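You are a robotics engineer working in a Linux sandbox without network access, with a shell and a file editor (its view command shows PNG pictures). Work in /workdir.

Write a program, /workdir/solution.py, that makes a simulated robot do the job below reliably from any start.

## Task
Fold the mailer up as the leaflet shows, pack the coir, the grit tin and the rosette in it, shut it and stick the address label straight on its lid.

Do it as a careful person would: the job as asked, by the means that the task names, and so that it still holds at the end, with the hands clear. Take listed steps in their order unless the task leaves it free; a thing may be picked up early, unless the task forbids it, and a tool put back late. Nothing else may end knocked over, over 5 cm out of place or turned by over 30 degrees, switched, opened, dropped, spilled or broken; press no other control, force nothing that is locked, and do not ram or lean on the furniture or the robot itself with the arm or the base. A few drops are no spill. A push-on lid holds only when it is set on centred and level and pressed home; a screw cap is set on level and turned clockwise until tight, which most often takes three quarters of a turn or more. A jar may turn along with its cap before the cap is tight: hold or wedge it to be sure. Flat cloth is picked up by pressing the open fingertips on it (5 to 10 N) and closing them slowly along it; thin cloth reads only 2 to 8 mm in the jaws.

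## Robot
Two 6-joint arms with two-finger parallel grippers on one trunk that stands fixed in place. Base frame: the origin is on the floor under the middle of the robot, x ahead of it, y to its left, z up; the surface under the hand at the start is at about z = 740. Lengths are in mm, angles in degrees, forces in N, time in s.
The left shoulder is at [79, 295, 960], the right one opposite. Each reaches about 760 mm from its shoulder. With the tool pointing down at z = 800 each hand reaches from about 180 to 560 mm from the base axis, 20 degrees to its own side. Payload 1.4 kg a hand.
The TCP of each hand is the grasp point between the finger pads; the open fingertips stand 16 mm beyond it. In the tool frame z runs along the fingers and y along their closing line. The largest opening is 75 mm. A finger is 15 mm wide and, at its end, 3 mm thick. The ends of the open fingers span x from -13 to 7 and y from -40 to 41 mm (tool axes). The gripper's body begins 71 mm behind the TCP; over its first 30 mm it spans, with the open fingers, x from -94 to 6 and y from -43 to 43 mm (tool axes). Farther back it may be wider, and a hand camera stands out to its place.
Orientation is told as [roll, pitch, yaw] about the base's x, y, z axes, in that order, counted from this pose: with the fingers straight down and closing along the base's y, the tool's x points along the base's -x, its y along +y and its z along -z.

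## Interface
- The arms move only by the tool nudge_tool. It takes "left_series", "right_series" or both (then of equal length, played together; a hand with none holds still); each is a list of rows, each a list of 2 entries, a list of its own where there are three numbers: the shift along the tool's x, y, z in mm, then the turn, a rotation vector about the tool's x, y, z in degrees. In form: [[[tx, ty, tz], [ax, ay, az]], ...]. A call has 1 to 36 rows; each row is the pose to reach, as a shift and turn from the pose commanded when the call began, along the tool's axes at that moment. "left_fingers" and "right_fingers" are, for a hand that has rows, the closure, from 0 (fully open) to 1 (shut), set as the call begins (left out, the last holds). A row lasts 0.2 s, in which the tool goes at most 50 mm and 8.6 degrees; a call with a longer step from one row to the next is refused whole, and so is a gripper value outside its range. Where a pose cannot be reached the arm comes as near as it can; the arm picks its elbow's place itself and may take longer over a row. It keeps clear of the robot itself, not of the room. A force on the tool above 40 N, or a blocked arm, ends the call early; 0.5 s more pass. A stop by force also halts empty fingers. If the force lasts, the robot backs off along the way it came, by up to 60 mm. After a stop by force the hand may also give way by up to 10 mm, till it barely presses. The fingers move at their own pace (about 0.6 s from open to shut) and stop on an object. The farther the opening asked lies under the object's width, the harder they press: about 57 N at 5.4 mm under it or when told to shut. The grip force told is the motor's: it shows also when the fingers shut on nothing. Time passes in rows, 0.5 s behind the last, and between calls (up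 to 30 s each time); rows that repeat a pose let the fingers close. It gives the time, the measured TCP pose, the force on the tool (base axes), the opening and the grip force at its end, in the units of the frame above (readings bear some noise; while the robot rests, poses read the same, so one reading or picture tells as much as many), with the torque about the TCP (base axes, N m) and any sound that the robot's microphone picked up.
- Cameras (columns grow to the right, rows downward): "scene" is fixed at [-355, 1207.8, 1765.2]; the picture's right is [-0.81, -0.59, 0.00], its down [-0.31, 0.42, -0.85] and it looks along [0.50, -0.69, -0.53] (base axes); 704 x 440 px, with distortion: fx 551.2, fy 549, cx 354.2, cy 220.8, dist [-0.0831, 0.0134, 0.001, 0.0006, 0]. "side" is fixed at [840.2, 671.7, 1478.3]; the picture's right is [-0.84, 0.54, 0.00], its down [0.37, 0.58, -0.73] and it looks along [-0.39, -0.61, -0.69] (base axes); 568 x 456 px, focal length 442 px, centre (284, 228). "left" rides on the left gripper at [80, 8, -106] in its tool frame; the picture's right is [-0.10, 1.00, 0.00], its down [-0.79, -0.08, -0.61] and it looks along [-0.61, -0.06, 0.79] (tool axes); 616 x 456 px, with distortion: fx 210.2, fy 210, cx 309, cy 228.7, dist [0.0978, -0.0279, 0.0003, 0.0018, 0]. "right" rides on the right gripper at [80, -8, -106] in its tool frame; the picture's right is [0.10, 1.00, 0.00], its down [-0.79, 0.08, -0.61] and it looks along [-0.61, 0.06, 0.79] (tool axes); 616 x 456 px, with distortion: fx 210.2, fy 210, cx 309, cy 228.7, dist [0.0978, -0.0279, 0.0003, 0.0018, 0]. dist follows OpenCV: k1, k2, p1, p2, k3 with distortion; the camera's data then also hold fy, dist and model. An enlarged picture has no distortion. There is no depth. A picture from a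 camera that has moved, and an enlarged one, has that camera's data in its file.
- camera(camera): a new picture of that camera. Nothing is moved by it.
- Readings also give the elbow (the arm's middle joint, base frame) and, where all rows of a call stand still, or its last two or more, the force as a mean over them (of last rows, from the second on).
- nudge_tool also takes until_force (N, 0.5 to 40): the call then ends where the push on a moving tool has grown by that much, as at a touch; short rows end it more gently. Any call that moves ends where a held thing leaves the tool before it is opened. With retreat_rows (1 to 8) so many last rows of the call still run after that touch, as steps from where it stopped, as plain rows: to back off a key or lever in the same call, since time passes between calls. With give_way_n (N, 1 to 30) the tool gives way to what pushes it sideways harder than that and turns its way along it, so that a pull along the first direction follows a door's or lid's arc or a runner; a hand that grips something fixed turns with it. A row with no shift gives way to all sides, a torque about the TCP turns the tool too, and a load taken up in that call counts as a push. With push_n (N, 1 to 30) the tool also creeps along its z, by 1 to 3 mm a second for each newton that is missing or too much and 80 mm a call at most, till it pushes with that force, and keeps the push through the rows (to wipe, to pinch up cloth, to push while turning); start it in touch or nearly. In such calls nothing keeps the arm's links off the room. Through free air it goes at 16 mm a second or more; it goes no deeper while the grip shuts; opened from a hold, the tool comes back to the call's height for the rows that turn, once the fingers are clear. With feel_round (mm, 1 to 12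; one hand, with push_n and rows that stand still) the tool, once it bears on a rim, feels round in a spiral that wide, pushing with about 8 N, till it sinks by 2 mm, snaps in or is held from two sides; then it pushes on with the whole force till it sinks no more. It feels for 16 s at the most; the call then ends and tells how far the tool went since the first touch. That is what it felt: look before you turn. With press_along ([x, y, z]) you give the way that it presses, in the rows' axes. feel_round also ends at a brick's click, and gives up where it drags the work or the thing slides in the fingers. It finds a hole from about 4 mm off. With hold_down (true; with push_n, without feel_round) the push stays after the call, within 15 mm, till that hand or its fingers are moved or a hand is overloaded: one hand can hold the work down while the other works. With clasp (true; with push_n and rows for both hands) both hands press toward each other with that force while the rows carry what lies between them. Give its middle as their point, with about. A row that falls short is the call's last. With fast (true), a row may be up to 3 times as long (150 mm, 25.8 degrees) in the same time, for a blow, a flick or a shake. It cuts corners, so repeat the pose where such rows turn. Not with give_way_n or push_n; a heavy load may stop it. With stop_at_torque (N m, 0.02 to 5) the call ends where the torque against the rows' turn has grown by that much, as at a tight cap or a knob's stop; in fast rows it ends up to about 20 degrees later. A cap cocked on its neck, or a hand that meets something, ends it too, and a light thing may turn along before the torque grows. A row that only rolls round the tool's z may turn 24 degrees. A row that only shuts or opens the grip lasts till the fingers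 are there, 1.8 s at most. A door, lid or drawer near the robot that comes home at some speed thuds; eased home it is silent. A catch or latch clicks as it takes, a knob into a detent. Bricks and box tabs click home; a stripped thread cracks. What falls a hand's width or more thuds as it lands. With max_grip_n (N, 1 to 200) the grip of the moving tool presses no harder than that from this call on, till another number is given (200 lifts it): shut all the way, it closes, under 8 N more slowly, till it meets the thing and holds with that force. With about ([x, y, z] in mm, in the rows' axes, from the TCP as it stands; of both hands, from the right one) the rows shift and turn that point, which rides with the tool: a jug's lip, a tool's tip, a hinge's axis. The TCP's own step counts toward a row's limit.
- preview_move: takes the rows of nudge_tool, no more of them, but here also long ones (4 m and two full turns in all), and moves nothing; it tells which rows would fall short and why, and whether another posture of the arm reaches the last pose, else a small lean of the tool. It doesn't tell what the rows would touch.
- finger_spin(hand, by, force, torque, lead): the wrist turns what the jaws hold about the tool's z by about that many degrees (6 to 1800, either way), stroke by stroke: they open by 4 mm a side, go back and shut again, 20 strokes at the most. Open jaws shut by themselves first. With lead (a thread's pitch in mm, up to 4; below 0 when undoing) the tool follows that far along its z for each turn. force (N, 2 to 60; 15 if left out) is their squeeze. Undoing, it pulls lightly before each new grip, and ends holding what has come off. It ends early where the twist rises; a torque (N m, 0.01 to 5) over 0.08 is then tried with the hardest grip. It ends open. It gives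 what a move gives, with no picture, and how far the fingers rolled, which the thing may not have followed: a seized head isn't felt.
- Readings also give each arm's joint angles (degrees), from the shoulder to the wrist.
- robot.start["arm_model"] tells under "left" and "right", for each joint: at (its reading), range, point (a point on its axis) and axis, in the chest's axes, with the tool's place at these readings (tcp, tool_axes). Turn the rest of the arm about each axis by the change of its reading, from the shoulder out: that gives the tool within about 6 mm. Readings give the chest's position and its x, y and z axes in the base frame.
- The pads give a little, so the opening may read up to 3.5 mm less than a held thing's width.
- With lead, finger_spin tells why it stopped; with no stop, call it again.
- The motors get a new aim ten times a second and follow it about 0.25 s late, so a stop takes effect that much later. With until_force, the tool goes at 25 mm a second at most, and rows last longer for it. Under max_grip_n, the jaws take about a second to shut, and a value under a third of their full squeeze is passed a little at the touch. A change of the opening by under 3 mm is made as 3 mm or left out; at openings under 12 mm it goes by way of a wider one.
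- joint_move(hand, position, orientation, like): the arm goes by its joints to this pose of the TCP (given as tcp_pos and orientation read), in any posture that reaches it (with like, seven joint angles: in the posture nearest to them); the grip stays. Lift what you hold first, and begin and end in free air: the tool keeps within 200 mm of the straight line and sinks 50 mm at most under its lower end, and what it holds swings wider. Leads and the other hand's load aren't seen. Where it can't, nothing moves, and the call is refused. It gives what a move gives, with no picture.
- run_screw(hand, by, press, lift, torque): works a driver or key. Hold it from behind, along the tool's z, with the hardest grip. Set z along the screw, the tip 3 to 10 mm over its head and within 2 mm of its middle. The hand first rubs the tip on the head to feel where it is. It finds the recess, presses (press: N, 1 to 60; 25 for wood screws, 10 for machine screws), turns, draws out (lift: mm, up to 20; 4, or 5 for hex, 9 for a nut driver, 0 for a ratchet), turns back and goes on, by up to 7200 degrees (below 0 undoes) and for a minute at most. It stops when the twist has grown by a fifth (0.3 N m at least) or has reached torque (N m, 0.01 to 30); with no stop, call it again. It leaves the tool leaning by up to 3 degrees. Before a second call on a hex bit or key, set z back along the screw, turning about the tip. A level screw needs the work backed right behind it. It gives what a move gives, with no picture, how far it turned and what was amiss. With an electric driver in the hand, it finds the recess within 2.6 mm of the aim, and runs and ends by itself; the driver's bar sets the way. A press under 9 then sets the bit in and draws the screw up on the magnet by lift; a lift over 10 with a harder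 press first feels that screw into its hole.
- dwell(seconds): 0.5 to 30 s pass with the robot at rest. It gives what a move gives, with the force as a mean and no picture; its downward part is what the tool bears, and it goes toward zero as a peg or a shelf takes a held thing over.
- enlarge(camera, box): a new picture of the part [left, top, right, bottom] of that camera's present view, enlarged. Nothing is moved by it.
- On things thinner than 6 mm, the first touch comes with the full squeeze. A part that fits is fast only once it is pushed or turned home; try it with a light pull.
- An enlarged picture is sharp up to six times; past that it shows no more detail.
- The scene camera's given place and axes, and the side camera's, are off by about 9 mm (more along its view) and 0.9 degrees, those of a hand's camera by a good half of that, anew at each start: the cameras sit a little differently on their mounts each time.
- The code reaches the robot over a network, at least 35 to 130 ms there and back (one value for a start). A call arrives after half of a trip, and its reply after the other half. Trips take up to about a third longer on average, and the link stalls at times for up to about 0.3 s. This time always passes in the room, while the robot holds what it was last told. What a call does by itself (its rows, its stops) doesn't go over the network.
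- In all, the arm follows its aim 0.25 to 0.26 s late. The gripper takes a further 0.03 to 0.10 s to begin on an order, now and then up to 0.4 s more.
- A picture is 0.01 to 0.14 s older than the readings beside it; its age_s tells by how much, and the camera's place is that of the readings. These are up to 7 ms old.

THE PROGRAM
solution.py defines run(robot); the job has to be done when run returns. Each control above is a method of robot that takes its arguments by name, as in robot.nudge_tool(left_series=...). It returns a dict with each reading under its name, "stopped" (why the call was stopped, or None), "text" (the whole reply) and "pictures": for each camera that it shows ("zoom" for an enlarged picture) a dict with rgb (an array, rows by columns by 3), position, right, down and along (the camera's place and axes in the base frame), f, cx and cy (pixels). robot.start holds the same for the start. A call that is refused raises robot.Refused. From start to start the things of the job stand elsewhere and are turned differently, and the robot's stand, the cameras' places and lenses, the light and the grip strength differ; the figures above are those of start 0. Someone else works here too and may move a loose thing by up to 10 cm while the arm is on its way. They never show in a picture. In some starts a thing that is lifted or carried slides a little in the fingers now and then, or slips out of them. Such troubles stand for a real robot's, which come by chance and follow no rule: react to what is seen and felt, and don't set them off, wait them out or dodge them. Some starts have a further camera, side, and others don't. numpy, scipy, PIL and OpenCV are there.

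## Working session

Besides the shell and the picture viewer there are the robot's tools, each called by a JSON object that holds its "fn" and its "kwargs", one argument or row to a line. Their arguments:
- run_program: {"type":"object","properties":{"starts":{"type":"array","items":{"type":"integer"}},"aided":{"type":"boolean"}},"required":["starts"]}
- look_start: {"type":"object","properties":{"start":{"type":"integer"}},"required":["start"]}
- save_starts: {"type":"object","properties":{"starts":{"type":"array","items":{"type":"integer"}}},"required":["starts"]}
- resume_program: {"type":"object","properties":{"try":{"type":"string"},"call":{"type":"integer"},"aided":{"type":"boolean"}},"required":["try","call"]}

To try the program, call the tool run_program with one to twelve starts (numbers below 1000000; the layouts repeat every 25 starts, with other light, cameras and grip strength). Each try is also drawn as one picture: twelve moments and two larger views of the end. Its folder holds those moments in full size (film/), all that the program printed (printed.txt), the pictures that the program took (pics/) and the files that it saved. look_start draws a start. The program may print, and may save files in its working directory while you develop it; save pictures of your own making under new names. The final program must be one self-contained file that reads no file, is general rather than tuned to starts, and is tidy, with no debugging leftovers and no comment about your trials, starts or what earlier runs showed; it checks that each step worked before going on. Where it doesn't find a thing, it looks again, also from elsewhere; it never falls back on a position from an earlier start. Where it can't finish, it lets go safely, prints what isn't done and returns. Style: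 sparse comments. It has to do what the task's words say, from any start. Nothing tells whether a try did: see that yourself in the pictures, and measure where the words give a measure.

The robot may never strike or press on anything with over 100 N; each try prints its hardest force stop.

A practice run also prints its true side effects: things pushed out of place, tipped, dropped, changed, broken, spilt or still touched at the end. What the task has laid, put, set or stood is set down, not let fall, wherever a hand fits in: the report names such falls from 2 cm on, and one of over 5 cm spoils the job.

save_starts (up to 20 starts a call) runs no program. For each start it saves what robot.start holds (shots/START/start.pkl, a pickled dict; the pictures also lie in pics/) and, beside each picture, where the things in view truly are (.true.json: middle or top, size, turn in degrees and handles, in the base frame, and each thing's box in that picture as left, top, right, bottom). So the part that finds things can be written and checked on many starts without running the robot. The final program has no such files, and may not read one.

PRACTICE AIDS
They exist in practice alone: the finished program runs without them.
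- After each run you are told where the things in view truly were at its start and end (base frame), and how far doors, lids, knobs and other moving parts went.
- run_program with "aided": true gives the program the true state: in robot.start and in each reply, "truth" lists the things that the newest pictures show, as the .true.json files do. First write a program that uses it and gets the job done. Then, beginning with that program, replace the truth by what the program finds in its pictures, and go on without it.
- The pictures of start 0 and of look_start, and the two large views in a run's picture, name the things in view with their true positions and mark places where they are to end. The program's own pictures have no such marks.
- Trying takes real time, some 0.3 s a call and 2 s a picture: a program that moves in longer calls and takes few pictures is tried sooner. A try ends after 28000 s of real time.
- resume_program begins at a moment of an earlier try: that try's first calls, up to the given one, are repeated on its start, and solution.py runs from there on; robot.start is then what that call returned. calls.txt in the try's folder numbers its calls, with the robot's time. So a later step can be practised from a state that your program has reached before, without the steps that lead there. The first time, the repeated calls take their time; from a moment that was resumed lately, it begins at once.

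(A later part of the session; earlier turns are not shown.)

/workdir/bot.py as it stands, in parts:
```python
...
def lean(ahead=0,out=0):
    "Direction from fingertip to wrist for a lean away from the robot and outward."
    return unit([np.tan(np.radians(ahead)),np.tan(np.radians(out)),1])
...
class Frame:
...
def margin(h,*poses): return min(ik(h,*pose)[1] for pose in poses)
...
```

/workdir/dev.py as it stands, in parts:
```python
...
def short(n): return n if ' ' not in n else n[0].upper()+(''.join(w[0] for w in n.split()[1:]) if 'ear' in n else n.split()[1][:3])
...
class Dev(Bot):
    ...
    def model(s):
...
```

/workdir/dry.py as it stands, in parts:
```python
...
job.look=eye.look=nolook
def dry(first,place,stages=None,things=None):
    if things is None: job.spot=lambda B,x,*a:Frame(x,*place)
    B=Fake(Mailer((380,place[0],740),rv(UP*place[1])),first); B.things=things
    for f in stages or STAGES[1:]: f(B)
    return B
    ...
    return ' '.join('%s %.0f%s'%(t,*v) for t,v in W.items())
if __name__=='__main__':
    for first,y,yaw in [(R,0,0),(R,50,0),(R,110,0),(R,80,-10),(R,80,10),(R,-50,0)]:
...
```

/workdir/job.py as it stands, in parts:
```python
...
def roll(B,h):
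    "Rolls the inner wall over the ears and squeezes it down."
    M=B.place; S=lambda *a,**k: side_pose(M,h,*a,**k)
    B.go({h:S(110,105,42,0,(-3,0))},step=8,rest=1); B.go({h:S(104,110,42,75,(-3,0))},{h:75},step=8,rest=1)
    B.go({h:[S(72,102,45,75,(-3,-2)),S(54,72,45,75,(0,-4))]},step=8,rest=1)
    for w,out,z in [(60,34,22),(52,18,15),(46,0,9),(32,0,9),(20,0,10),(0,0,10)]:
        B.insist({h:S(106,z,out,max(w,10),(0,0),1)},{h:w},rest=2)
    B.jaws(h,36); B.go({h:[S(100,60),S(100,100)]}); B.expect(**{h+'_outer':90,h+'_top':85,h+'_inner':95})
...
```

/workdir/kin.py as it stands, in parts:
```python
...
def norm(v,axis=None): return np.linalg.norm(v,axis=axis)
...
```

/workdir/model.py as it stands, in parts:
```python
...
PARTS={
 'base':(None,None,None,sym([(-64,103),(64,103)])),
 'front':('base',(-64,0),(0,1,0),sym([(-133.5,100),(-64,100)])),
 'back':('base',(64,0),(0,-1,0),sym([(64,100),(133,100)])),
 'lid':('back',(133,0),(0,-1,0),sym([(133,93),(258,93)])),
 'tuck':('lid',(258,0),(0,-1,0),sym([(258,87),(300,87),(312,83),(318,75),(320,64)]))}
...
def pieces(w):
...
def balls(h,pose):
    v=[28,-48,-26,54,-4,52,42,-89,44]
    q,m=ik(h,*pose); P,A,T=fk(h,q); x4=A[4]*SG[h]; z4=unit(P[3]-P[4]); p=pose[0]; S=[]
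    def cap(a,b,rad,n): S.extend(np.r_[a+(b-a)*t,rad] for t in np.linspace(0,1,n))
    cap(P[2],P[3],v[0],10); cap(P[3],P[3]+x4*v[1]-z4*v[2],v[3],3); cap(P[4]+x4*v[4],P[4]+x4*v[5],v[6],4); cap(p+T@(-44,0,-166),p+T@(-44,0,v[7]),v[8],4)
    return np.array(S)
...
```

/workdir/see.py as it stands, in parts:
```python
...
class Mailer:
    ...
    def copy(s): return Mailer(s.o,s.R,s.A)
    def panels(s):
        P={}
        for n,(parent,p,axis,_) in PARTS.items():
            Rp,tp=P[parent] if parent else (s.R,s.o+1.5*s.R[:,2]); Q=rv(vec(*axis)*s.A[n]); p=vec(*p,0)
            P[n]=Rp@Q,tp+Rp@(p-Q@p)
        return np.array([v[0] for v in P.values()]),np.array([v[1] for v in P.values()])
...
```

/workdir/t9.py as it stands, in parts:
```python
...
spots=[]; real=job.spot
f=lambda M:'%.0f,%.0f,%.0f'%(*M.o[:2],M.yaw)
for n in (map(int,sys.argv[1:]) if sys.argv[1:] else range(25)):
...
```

```bash
cd /workdir; ./lg | sed -n '/crease_back:11[0-9] go L.*tilt\|== raise_front/,$p'
```

```text
== raise_front /128 t=216
129 raise_front:122 go L 71 113 215 F -11 2 -3 w2 lid=-22 Lwin=16 x=420 y=14 yaw=3 tilt=11
130 raise_front:123 LOOK R q0.48 err -2 -1 r-0.4 t2 back=90/108? lid=-24/-22 Lwin=12/16
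131 raise_front:125 trav R -141 62 89 F 1 0 3 w74.9
132 raise_front:125 sett R -138 61 88 F -4 3 2 w74.9
133 raise_front:125 sett R -137 61 88 F -3 3 2 w74.9
134 raise_front:125 go R -97 53 32 F -4 1 4 w74.9
135 raise_front:126 insi R -104 50 31 F 0 0 4 w45.2 front=4 x=424
136 raise_front:126 insi R -109 54 51 F 1 -1 -4 w24.2 front=10 lid=-25 Lwin=14 Rout=4 Rtop=2 x=431 y=23 yaw=6 tilt=15
137 raise_front:126 insi R -100 61 73 F -2 0 -3 w7.4 front=36 x=438 y=26
138 raise_front:128 jaws L 62 98 215 F -4 1 -1 w36.3 front=33 lid=-22 Lwin=11 Rout=11 x=436 tilt=18
139 raise_front:128 go L 79 119 246 F -9 2 -4 w35.9 back=101 Lwin=8 Rout=4 x=429 yaw=10 tilt=16
140 raise_front:129 go R -80 54 46 F -4 1 12 w8.2 front=78 back=89 Rout=1 x=456 yaw=3 tilt=0
141 approach:63 trav L -96 208 172 F 6 0 2 w0
142 raise_front:130 LOOK L q0.41 err -1 1 r-0.4 t0 front=66/78 back=89/89 lid=-23/-22 Lwin=10/8?
143 approach:63 trav L -55 221 172 F -6 -1 -2 w0
144 raise_front:130 LOOK L q0.45 err -3 2 r-0.7 t0 front=69/78 back=87/89 lid=-22/-22 Lwin=14/8?
== first_ears /144 t=247
145 tow:133 go R -86 52 45 F 5 1 9 w9 front=74 x=402 y=41
146 first_ears:213 hold R -86 52 45 F 5 2 10 w9
147 first_ears:213 hold R -76 55 44 F 5 2 19 w2.7 front=86 x=400 yaw=1
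148 approach:63 trav L -64 221 173 F 7 -1 1 w0
149 first_ears:213 LOOK L q0.44 err 0 1 r0.0 t0 front=76/86
150 fold_ear:146 trav L 69 220 122 F -7 -2 0 w0
151 fold_ear:146 trav L 70 214 122 F -3 -1 2 w0
152 fold_ear:146 go L 110 112 34 F 10 0 -3 w0 Lbe=-39
153 fold_ear:147 go L 87 99 42 F -5 4 3 w0 front=91 back=83 lid=-24 Lbe=74 Lwin=1 x=382 y=20 yaw=-4
154 fold_ear:148 go L 53 120 102 F 0 0 -5 w0 back=92 Lbe=36 x=375 y=24 yaw=0
155 fold_ear:149 LOOK L q0.31 err -1 0 r-0.7 t0 front=76/92 Lbe=36/36 Lwin=15/1
156 fold_ear:146 trav L 68 211 120 F -8 -1 0 w0
157 fold_ear:146 go L 87 139 35 F 7 1 -4 w0
158 fold_ear:147 go L 62 58 39 F -9 2 4 w0 back=77 Lbe=172
159 fold_ear:148 go L 23 99 103 F 1 0 -5 w0 back=82 Lbe=91
160 fold_ear:149 LOOK L q0.35 err 6 0 r-0.9 t0 front=80/92 Lbe=90/91 Lwin=15/1
161 fold_ear:146 trav L -93 153 110 F 3 -1 -2 w0
162 fold_ear:146 go L -85 153 36 F -1 0 4 w0
163 fold_ear:147 go L -46 63 34 F 9 4 1 w0 Lfe=172 x=373 y=27
164 fold_ear:148 go L -29 97 103 F 5 -1 -1 w0 Lfe=92
165 fold_ear:149 LOOK L q0.43 err -1 -2 r-0.5 t0 front=84/92 Lfe=92/92 Lbe=90/91 Lwin=15/1
166 fold_ears:155 trav L -41 136 152 F 5 -2 1 w0
167 approach:63 trav L -52 215 170 F -5 -1 -1 w0
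168 stand_walls:160 LOOK L q0.49 err 1 1 r-0.2 t0 front=92/92 back=83/82 lid=-24/-23 Lfe=94/92 Lbe=92/91?
169 stand_walls:162 go R -72 53 42 F 1 6 27 w2.7 front=89
170 stand_walls:165 trav L 141 202 127 F -9 -3 0 w0
171 stand_walls:165 go L 111 201 126 F -8 -3 0 w0 back=92 lid=-14 Lwin=8
172 approach:63 trav L -52 215 172 F 5 2 1 w0
173 stand_walls:160 LOOK L q0.48 err 0 1 r-0.6 t0 front=89/89 back=93/92 lid=-16/-14 Lfe=94/92 Lbe=92/91? Lwin=15/8
174 approach:63 trav L -14 131 110 F 0 0 4 w45.6
175 hold_ears:173 LOOK L q0.43 err -1 0 r-0.3 t0 Lfe=92/92 Lbe=93/91 Lwin=15/8
176 hold_ears:174 go L 0 107 13 F -1 0 3 w45.6
177 hold_ears:174 sett L 0 107 12 F -4 2 3 w45.6
178 hold_ears:174 sett L 3 105 13 F -4 3 4 w45.6
179 hold_ears:175 go L 5 98 14 F -3 4 2 w19.9
180 hold_ears:175 sett L 2 99 12 F 2 0 1 w19.9
181 hold_ears:175 jaws L 2 100 13 F 2 0 1 w2.3 Lfe=90
182 first_ears:214 unho R -70 51 46 F -1 11 24 w2.7
183 let_go:178 jaws R -80 52 38 F 0 3 6 w29.6
184 let_go:178 go R -76 57 143 F 0 0 -3 w29.6
== second_ears /184 t=339
185 approach:63 trav R -57 215 168 F 4 0 0 w0
186 second_ears:216 LOOK R q0.46 err -1 0 r-0.5 t0 Lwin=15/8
187 tow:133 go L 4 101 12 F -1 0 1 w2.3 x=390 y=79 yaw=-2
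188 approach:63 trav R -74 213 167 F 3 -1 -1 w0
189 second_ears:217 LOOK R q0.46 err -1 0 r-0.7 t0 Lwin=15/8
190 fold_ear:146 trav R 58 216 115 F 0 0 1 w0
191 fold_ear:146 trav R 65 211 119 F -7 1 1 w0
192 fold_ear:146 go R 108 110 32 F 11 -3 -3 w0
193 fold_ear:147 go R 53 63 42 F -8 3 2 w0 Rbe=172 x=400 yaw=0
194 fold_ear:148 go R 18 99 105 F 0 -1 -4 w0 Rbe=91 x=394 yaw=-2
195 fold_ear:149 LOOK R q0.42 err -3 1 r-0.1 t0 Rbe=91/91
196 fold_ear:146 trav R -86 150 111 F 3 -2 -3 w0
197 fold_ear:146 go R -90 150 39 F 1 1 3 w0
198 fold_ear:147 go R -54 61 35 F 6 -1 -2 w0 Rfe=172 x=383 yaw=-7
199 fold_ear:148 go R -14 92 103 F 0 0 -4 w0 Rfe=90 Rbe=80 x=386 yaw=-5
200 fold_ear:149 LOOK R q0.43 err -2 0 r-0.7 t0 Rfe=90/90 Rbe=84/80
201 fold_ears:155 trav R -43 136 151 F 4 -3 1 w0
== first_side /201 t=379
201 378.6 s nudge_tool
```

```bash
cd /workdir; cat model.py | cut -c1-220; cat chk.py | cut -c1-220 | head -40
```

```text
from core import *
from scipy.spatial import ConvexHull
# flat outlines (a,b) for the left half; name: parent, hinge point, hinge axis, polygon
def sym(P): return P+[(a,-b) for a,b in P[::-1]]
PARTS={
 'base':(None,None,None,sym([(-64,103),(64,103)])),
 'front':('base',(-64,0),(0,1,0),sym([(-133.5,100),(-64,100)])),
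 'back':('base',(64,0),(0,-1,0),sym([(64,100),(133,100)])),
 'lid':('back',(133,0),(0,-1,0),sym([(133,93),(258,93)])),
 'tuck':('lid',(258,0),(0,-1,0),sym([(258,87),(300,87),(312,83),(318,75),(320,64)]))}
for s,k in ((1,'L'),(-1,'R')):
    m=lambda P:[(a,s*b) for a,b in P]
    PARTS.update({
    'fe'+k:('front',(0,s*100),(s,0,0),m([(-67,100),(-67,157),(-71,161),(-116,161),(-128.5,136),(-131,100)])),
    'be'+k:('back',(0,s*100),(s,0,0),m([(67,100),(67,157),(71,161),(116,161),(128.5,136),(131,100)])),
    'wing'+k:('lid',(0,s*93),(s,0,0),m([(136,93),(136,100),(143,118),(160,137),(188,154),(230,154),(251,93)])),
    'outer'+k:('base',(0,s*103),(s,0,0),m([(-67,103),(67,103),(67,172),(-67,172)])),
    'top'+k:('outer'+k,(0,s*172),(s,0,0),m([(-63,172),(63,172),(63,179),(-63,179)])),
    'inner'+k:('top'+k,(0,s*179),(s,0,0),m([(-62,179),(62,179),(58.5,247),(-58.5,247)]))})
def place(name,A):
    par,p,ax,_=PARTS[name]
    if par is None: return np.eye(3),vec(0,0,1.5)
    Rp,tp=place(par,A); Rk=rv(vec(*ax)*A.get(name,A.get(name[:-1],0))); p=vec(*p,0)
    return Rp@Rk,tp+Rp@(p-Rk@p)
_g={}
def grid(name):
    if name not in _g:
        P=np.array(PARTS[name][3],np.float32); lo,hi=P.min(0),P.max(0)
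        G=[(a,b) for a in np.arange(lo[0],hi[0],4) for b in np.arange(lo[1],hi[1],4) if cv2.pointPolygonTest(P,(float(a),float(b)),False)>0]
        for u,v in zip(P,np.roll(P,1,0)): G+=list(np.linspace(u,v,int(np.linalg.norm(u-v)/2)+2))
        _g[name]=np.c_[np.array(G),np.zeros(len(G))]
    return _g[name]
def cloud(name,A): Rk,t=place(name,A); return grid(name)@Rk.T+t
def box(x,y,z): return np.array([(a,b,c) for a in x for b in y for c in z],float)
def pieces(w):
    y=w/2; out={}
    for s,k in ((1,'+'),(-1,'-')):
        a=[(7,0,16),(7,2.5,16),(-5,0,16),(-5,2.5,16),(7,0,-10),(7,7.5,-10),(-26,0,-10),(-26,7.5,-10)]
        b=[(7,0,-10),(7,7.5,-10),(-26,0,-10),(-26,7.5,-10),(7,0,-52),(7,24,-52),(-52,16,-33),(-52,0,-33),(-72,0,-52),(-72,24,-52)]
        out['tip'+k]=(np.array(a,float)+(0,y,0))*(1,s,1); out['fin'+k]=(np.array(b,float)+(0,y,0))*(1,s,1)
        out['root'+k]=(box((-98,7),(0,24),(-62,-52))+(0,y,0))*(1,s,1)
    out['body']=box((-97,5),(-42,42),(-87,-62)); out['cam']=box((70,100),(-23,23),(-125,-95)); out['stalk']=box((-14,85),(-8,8),(-150,-120))
    out['neck']=box((-74,-14),(-30,30),(-200,-87)); out['motor']=box((-110,-14),(-30,30),(-200,-140))
    return out
_h={}
def clear(pose,w,A,M,names=None,lim=12):
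    if w not in _h: _h[w]={k:ConvexHull(P).equations for k,P in pieces(w).items()}
    p,T=pose; res=[]
    for n in names or PARTS:
        X=(cloud(n,A)@M.R.T+M.o-p)@T
        d={k:(X@E[:,:3].T+E[:,3]).max(1).min()-1.5 for k,E in _h[w].items()}
        res+=[(v,n,k) for k,v in d.items() if v<lim]
    return sorted(res)
def report(tag,h,pose,w,A,M,lim=12):
    q,m=ik(h,*pose); X=np.concatenate(list(pieces(w).values()))@pose[1].T+pose[0]; Y=(X-M.o)@M.axes(h)
    low=X[X[:,2]<850]; l75=Y[Y[:,2]<80]
    seen=set(); c=['ARM/%s %.0f'%(n,v) for v,n in wrist(h,pose,A,M) if v<lim+8][:1]
    for v,n,k in clear(pose,w,A,M,lim=lim):
        if (n,k[:3]) not in seen: seen.add((n,k[:3])); c.append('%s/%s %.0f'%(n,k,v))
    print(tag,'m%.0f'%m,q.round().astype(int),'z%.0f x%.0f b%.0f'%(Y[:,2].min(),low[:,0].min() if len(low) else 999,l75[:,1].max() if len(l75) else 0),' '.join(c))
_s={}
def skin(w):
    if w not in _s:
        out={}
        for k,P in pieces(w).items():
            H=ConvexHull(P); G=[]
            for a,b,c in P[H.simplices]:
                n=int(max(np.linalg.norm(b-a),np.linalg.norm(c-a))/9)+1
                G+=[a+(b-a)*i/n+(c-a)*j/n for i in range(n+1) for j in range(n+1-i)]
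            out[k]=np.unique(np.round(G),axis=0)
        _s[w]=(np.concatenate(list(out.values())),np.concatenate([[k]*len(v) for k,v in out.items()]))
    return _s[w]
def gap(pa,wa,pb,wb):
    from scipy.spatial import cKDTree
    (A,na),(Bq,nb)=skin(wa),skin(wb)
    d,j=cKDTree(Bq@pb[1].T+pb[0]).query(A@pa[1].T+pa[0]); i=d.argmin()
    return round(d[i]),str(na[i]),str(nb[j[i]])
def balls(h,pose):
    v=[28,-48,-26,54,-4,52,42,-89,44]
    q,m=ik(h,*pose); P,A,T=fk(h,q); x4=A[4]*SG[h]; z4=unit(P[3]-P[4]); p=pose[0]; S=[]
    def cap(a,b,rad,n): S.extend(np.r_[a+(b-a)*t,rad] for t in np.linspace(0,1,n))
    cap(P[2],P[3],v[0],10); cap(P[3],P[3]+x4*v[1]-z4*v[2],v[3],3); cap(P[4]+x4*v[4],P[4]+x4*v[5],v[6],4); cap(p+T@(-44,0,-166),p+T@(-44,0,v[7]),v[8],4)
    return np.array(S)
def arms(pl,pr):
    A,Bq=balls(L,pl),balls(R,pr)
    return round((np.linalg.norm(A[:,None,:3]-Bq[:,:3],axis=-1)-A[:,3:]-Bq[:,3]).min())
def wrist(h,pose,A,M,names=('lid','tuck','wingL','wingR')):
    S=balls(h,pose)[:17]; out=[]
    for n in names:
        X=cloud(n,A)@M.R.T+M.o
        out.append(((np.linalg.norm(X[:,None]-S[:,:3],axis=-1)-S[:,3]+6).min(),n))
    return sorted(out)
import model, job, numpy as np
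from job import *
def rep(tag,h,pose,w,A,M,lim=14): model.report(tag,h,pose,w,A,M,lim)
BOX=dict(front=90,back=90,fe=90,be=90,outer=90,top=90,inner=90,lid=-4)
```

```bash
cd /workdir; cat >> dry.py <<'E'
E
cat > hits.py <<'E'
"python3 hits.py func,func [lid=-22 ...]: clearances of the hand from the card in a dry run"
from dry import *
import model
from scipy.spatial import ConvexHull
_G={}
def grid(n):
    if n not in _G:
        P=np.array(PARTS[n][3],np.float32); lo,hi=P.min(0),P.max(0)
        G=[(a,b) for a in np.arange(lo[0],hi[0],5) for b in np.arange(lo[1],hi[1],5) if cv2.pointPolygonTest(P,(float(a),float(b)),False)>0]
        for u,v in zip(P,np.roll(P,1,0)): G+=list(np.linspace(u,v,int(norm(u-v)/3)+2))
        _G[n]=np.c_[np.array(G),np.zeros(len(G))]
    return _G[n]
_H={}
def gaps(h,pose,w,box,names):
    w=round(w/5)*5
    if w not in _H: _H[w]={k:ConvexHull(P).equations for k,P in model.pieces(w).items()}
    Q,t=box.panels(); p,T=pose; out={}; S=model.balls(h,pose)[:17]
    for n in names:
        i=NAMES.index(n); W=grid(n)@Q[i].T+t[i]; X=(W-p)@T
        for k,E in _H[w].items(): out[n,k[:3]]=min(out.get((n,k[:3]),99),(X@E[:,:3].T+E[:,3]).max(1).min()-1.5)
        out[n,'ARM']=(np.linalg.norm(W[:,None]-S[:,:3],axis=-1)-S[:,3]+6).min()
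    return out
def hits(rows,funcs,over={},lim=7,skip=(),every=2):
    res={}
    for tag,h,pose,w,box in rows[::every]:
        if tag.split(':')[0] not in funcs: continue
        box=box.copy(); box.A.update(over)
        for k,v in gaps(h,pose,w,box,[n for n in NAMES if not any(s in n for s in skip)]).items():
            if v<res.setdefault(tag,{}).get(k,(lim,))[0]: res[tag][k]=v,B0(box,h,pose)
    for tag,d in res.items():
        if d: print(tag,'; '.join('%s/%s %.0f @%s'%(dev.short(n),k,v,at) for (n,k),(v,at) in d.items()))
def B0(box,h,pose): return '%.0f,%.0f,%.0f'%tuple((box.R*(1,SG[h],1)).T@(pose[0]+pose[1]@TIP-box.o))
if __name__=='__main__':
    B=dry(L,(40,0)); kv=dict(a.split('=') for a in sys.argv[2:]); skip=kv.pop('skip','none').split(',')
    hits(B.rows,sys.argv[1].split(','),{k.replace('_',' '):float(v) for k,v in kv.items()},skip=skip)
E
sed -i 's/job.spot=lambda B,x,\*a:Frame(x,\*place)/job.spot=lambda B,x,*a,**k:costed(Frame(x,*place))/; s/^def dry(/def costed(M): M.cost=0; return M\ndef dry(/' dry.py
python3 hits.py fold_ear,fold_ears,stand_walls,hold_ears skip=ear,base,outer,top,inner lid=-22 back=88 left_wing=8;  python3 hits.py fold_ear skip=ear,base,outer,top,inner lid=-10 back=88 left_wing=8
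```

```text
fold_ear:146L Lwin/cam 6 @149,145,35
fold_ear:147L Lwin/fin -7 @72,61,43; Lwin/roo -5 @72,61,43; Lwin/bod -9 @72,61,43; back/tip -5 @72,61,43; back/fin -6 @72,61,43; lid/tip 0 @72,61,43; lid/fin -6 @72,61,43; Lwin/tip 4 @65,62,42; front/fin -9 @-71,59,35; front/tip -4 @-71,59,35
fold_ear:148L back/tip 0 @59,65,41; back/fin 3 @59,65,41; lid/tip 6 @59,65,41; lid/fin 6 @59,65,41; Lwin/tip 6 @59,65,41; Lwin/fin 2 @59,65,41; Lwin/roo 4 @59,65,41; Lwin/bod -1 @59,65,41; front/tip 6 @-45,67,35; front/fin 4 @-45,67,35
fold_ear:147R Rwin/bod -8 @78,129,34; Rwin/fin -7 @72,61,43; Rwin/roo -1 @72,61,43; back/tip -5 @72,61,43; back/fin -6 @72,61,43; lid/tip 0 @72,61,43; lid/fin -6 @72,61,43; Rwin/tip 4 @65,62,42; front/fin -9 @-72,59,35; front/tip -4 @-72,59,35
fold_ear:148R back/tip 0 @59,65,41; back/fin 3 @59,65,41; lid/tip 6 @59,65,41; lid/fin 5 @59,65,41; Rwin/tip 6 @59,65,41; Rwin/fin 4 @59,65,41; Rwin/bod 4 @59,65,41; front/tip 6 @-46,67,35; front/fin 4 @-46,67,35
fold_ear:146L Lwin/cam -0 @125,123,35
fold_ear:147L Lwin/bod -14 @72,61,43; back/tip -5 @72,61,43; Lwin/fin -10 @72,61,43; Lwin/roo -6 @72,61,43; back/fin -6 @72,61,43; lid/tip 0 @72,61,43; lid/fin -6 @72,61,43; Lwin/tip 4 @65,62,42; Lwin/nec 2 @72,61,43; lid/bod 6 @72,61,43; front/fin -9 @-71,59,35; front/tip -4 @-71,59,35
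fold_ear:148L back/tip 0 @59,65,41; back/fin 3 @59,65,41; lid/tip 6 @59,65,41; lid/fin 6 @59,65,41; Lwin/tip 5 @59,65,41; Lwin/fin -2 @59,65,41; Lwin/roo -1 @59,65,41; Lwin/bod -8 @59,65,41; front/tip 6 @-45,67,35; front/fin 4 @-45,67,35
fold_ear:146R Rwin/cam 3 @149,145,35
fold_ear:147R Rwin/fin -8 @72,61,43; Rwin/roo -6 @72,61,43; Rwin/bod -12 @72,61,43; back/tip -5 @72,61,43; back/fin -6 @72,61,43; lid/tip 0 @72,61,43; lid/fin -6 @72,61,43; Rwin/tip 5 @65,62,42; lid/bod 5 @72,61,43; front/fin -9 @-72,59,35; front/tip -4 @-72,59,35
fold_ear:148R back/tip 0 @59,65,41; back/fin 3 @59,65,41; lid/tip 6 @59,65,41; lid/fin 5 @59,65,41; Rwin/tip 6 @59,65,41; Rwin/fin 3 @59,65,41; Rwin/roo 4 @59,65,41; Rwin/bod -3 @59,65,41; front/tip 6 @-46,67,35; front/fin 4 @-46,67,35
```

```bash
cd /workdir; cat > t11.py <<'E'
from hits import *
import itertools
np.set_printoptions(precision=0,suppress=True)
M0=Frame(385,0,0)
places=[Frame(385,y,yaw) for y,yaw in [(-90,-4),(-40,0),(40,0),(100,0)]]
def pose(M,angle,r,gap,cam,ahead,out,z=36):
    n=vec(-cd(angle),-sd(angle),0); p=vec(64-r*sd(angle),100+r*cd(angle),z)-n*gap
    return M(L,p,lean(ahead,out),cam,vec(4,0,16))
def score(angle,r,gap,g,tell=False):
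    m=[margin(L,pose(M,angle,r,gap,*g)) for M in places]
    P=pose(M0,angle,r,gap,*g); c=99; who=None
    if min(m)>-8 or tell:
      for lid,wing in [(-25,0),(-25,12),(-12,10)]:
        box=Mailer(M0.o,M0.R,{'back':88,'lid':lid,'left wing':wing,'left back ear':angle,'front':88})
        G=gaps(L,P,0,box,['left wing','lid']+(['left back ear'] if lid==-12 else []))
        for k,v in G.items():
            if k[0]=='left back ear': v+=9 if k[1] in('tip','fin') else 0
            if v<c: c,who=v,k
    return (min(c,min(m)*1.5+2,16),c,who,np.array(m)) if tell else min(c,min(m)*1.5+2,16)
old=lambda a:[np.interp(a,[-55,0,30,60,90,120,150],v) for v in ([240,240,228,212,202,200,200],[5,-10,-20,-27,-28,-31,-35],[34,34,32,30,22,20,20])]
rng=np.random.default_rng(0); prev=None
for angle,r,gap in [(150,43,4),(120,39,4),(90,36,4),(60,35,4),(30,34,4),(0,34,4),(-23,34,4),(-46,34,4),(-46,40,22),(-46,85,22)]:
    g=np.array(old(angle)) if prev is None else prev.copy(); base=g.copy()
    f=lambda g: score(angle,r,gap,g)-.06*norm((g-base)*(.5,1,1))
    best=f(g)
    for it in range(140):
        c=g+rng.normal(size=3)*(12,6,6)*(1.5 if it<60 else .5); v=f(c)
        if v>best: best,g=v,c
    prev=g; print(angle,r,gap,g,score(angle,r,gap,g,True),'old %.0f'%score(angle,r,gap,old(angle)),flush=True)
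E
time python3 t11.py
```

```text
150 43 4 [197. -41.  22.] (np.float64(11.37661941911795), np.float64(11.37661941911795), ('left back ear', 'tip'), array([15., 16., 26., 27.])) old 6
120 39 4 [197. -41.  22.] (np.float64(10.313567396977817), np.float64(10.313567396977817), ('left back ear', 'tip'), array([17., 18., 26., 24.])) old 10
90 36 4 [197. -41.  22.] (np.float64(9.227659755379563), np.float64(9.227659755379563), ('left back ear', 'tip'), array([19., 20., 25., 24.])) old 9
60 35 4 [191. -25.  34.] (np.float64(9.052568197870318), np.float64(9.052568197870318), ('left back ear', 'tip'), array([22., 25., 39., 46.])) old 8
30 34 4 [187.  -6.  38.] (np.float64(8.373091435615489), np.float64(8.373091435615489), ('left back ear', 'tip'), array([22., 26., 41., 50.])) old 5
0 34 4 [180. -10.  36.] (np.float64(5.443510320408462), np.float64(5.443510320408462), ('left back ear', 'fin'), array([13., 16., 31., 42.])) old -3
-23 34 4 [180. -23.  38.] (np.float64(6.319967273281397), np.float64(6.319967273281397), ('left back ear', 'tip'), array([14., 17., 31., 42.])) old -7
-46 34 4 [186. -31.  40.] (np.float64(6.977571081806462), np.float64(6.977571081806462), ('left back ear', 'tip'), array([20., 23., 35., 46.])) old 4
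-46 40 22 [208. -23.  43.] (np.float64(5.774052452848334), np.float64(5.774052452848334), ('left back ear', 'fin'), array([41., 44., 48., 45.])) old 8
-46 85 22 [216. -23.  50.] (16, np.float64(16.091086041442352), ('left wing', 'cam'), array([43., 42., 38., 37.])) old -6
real	0m13.482s
user	0m12.765s
sys	0m0.863s
```

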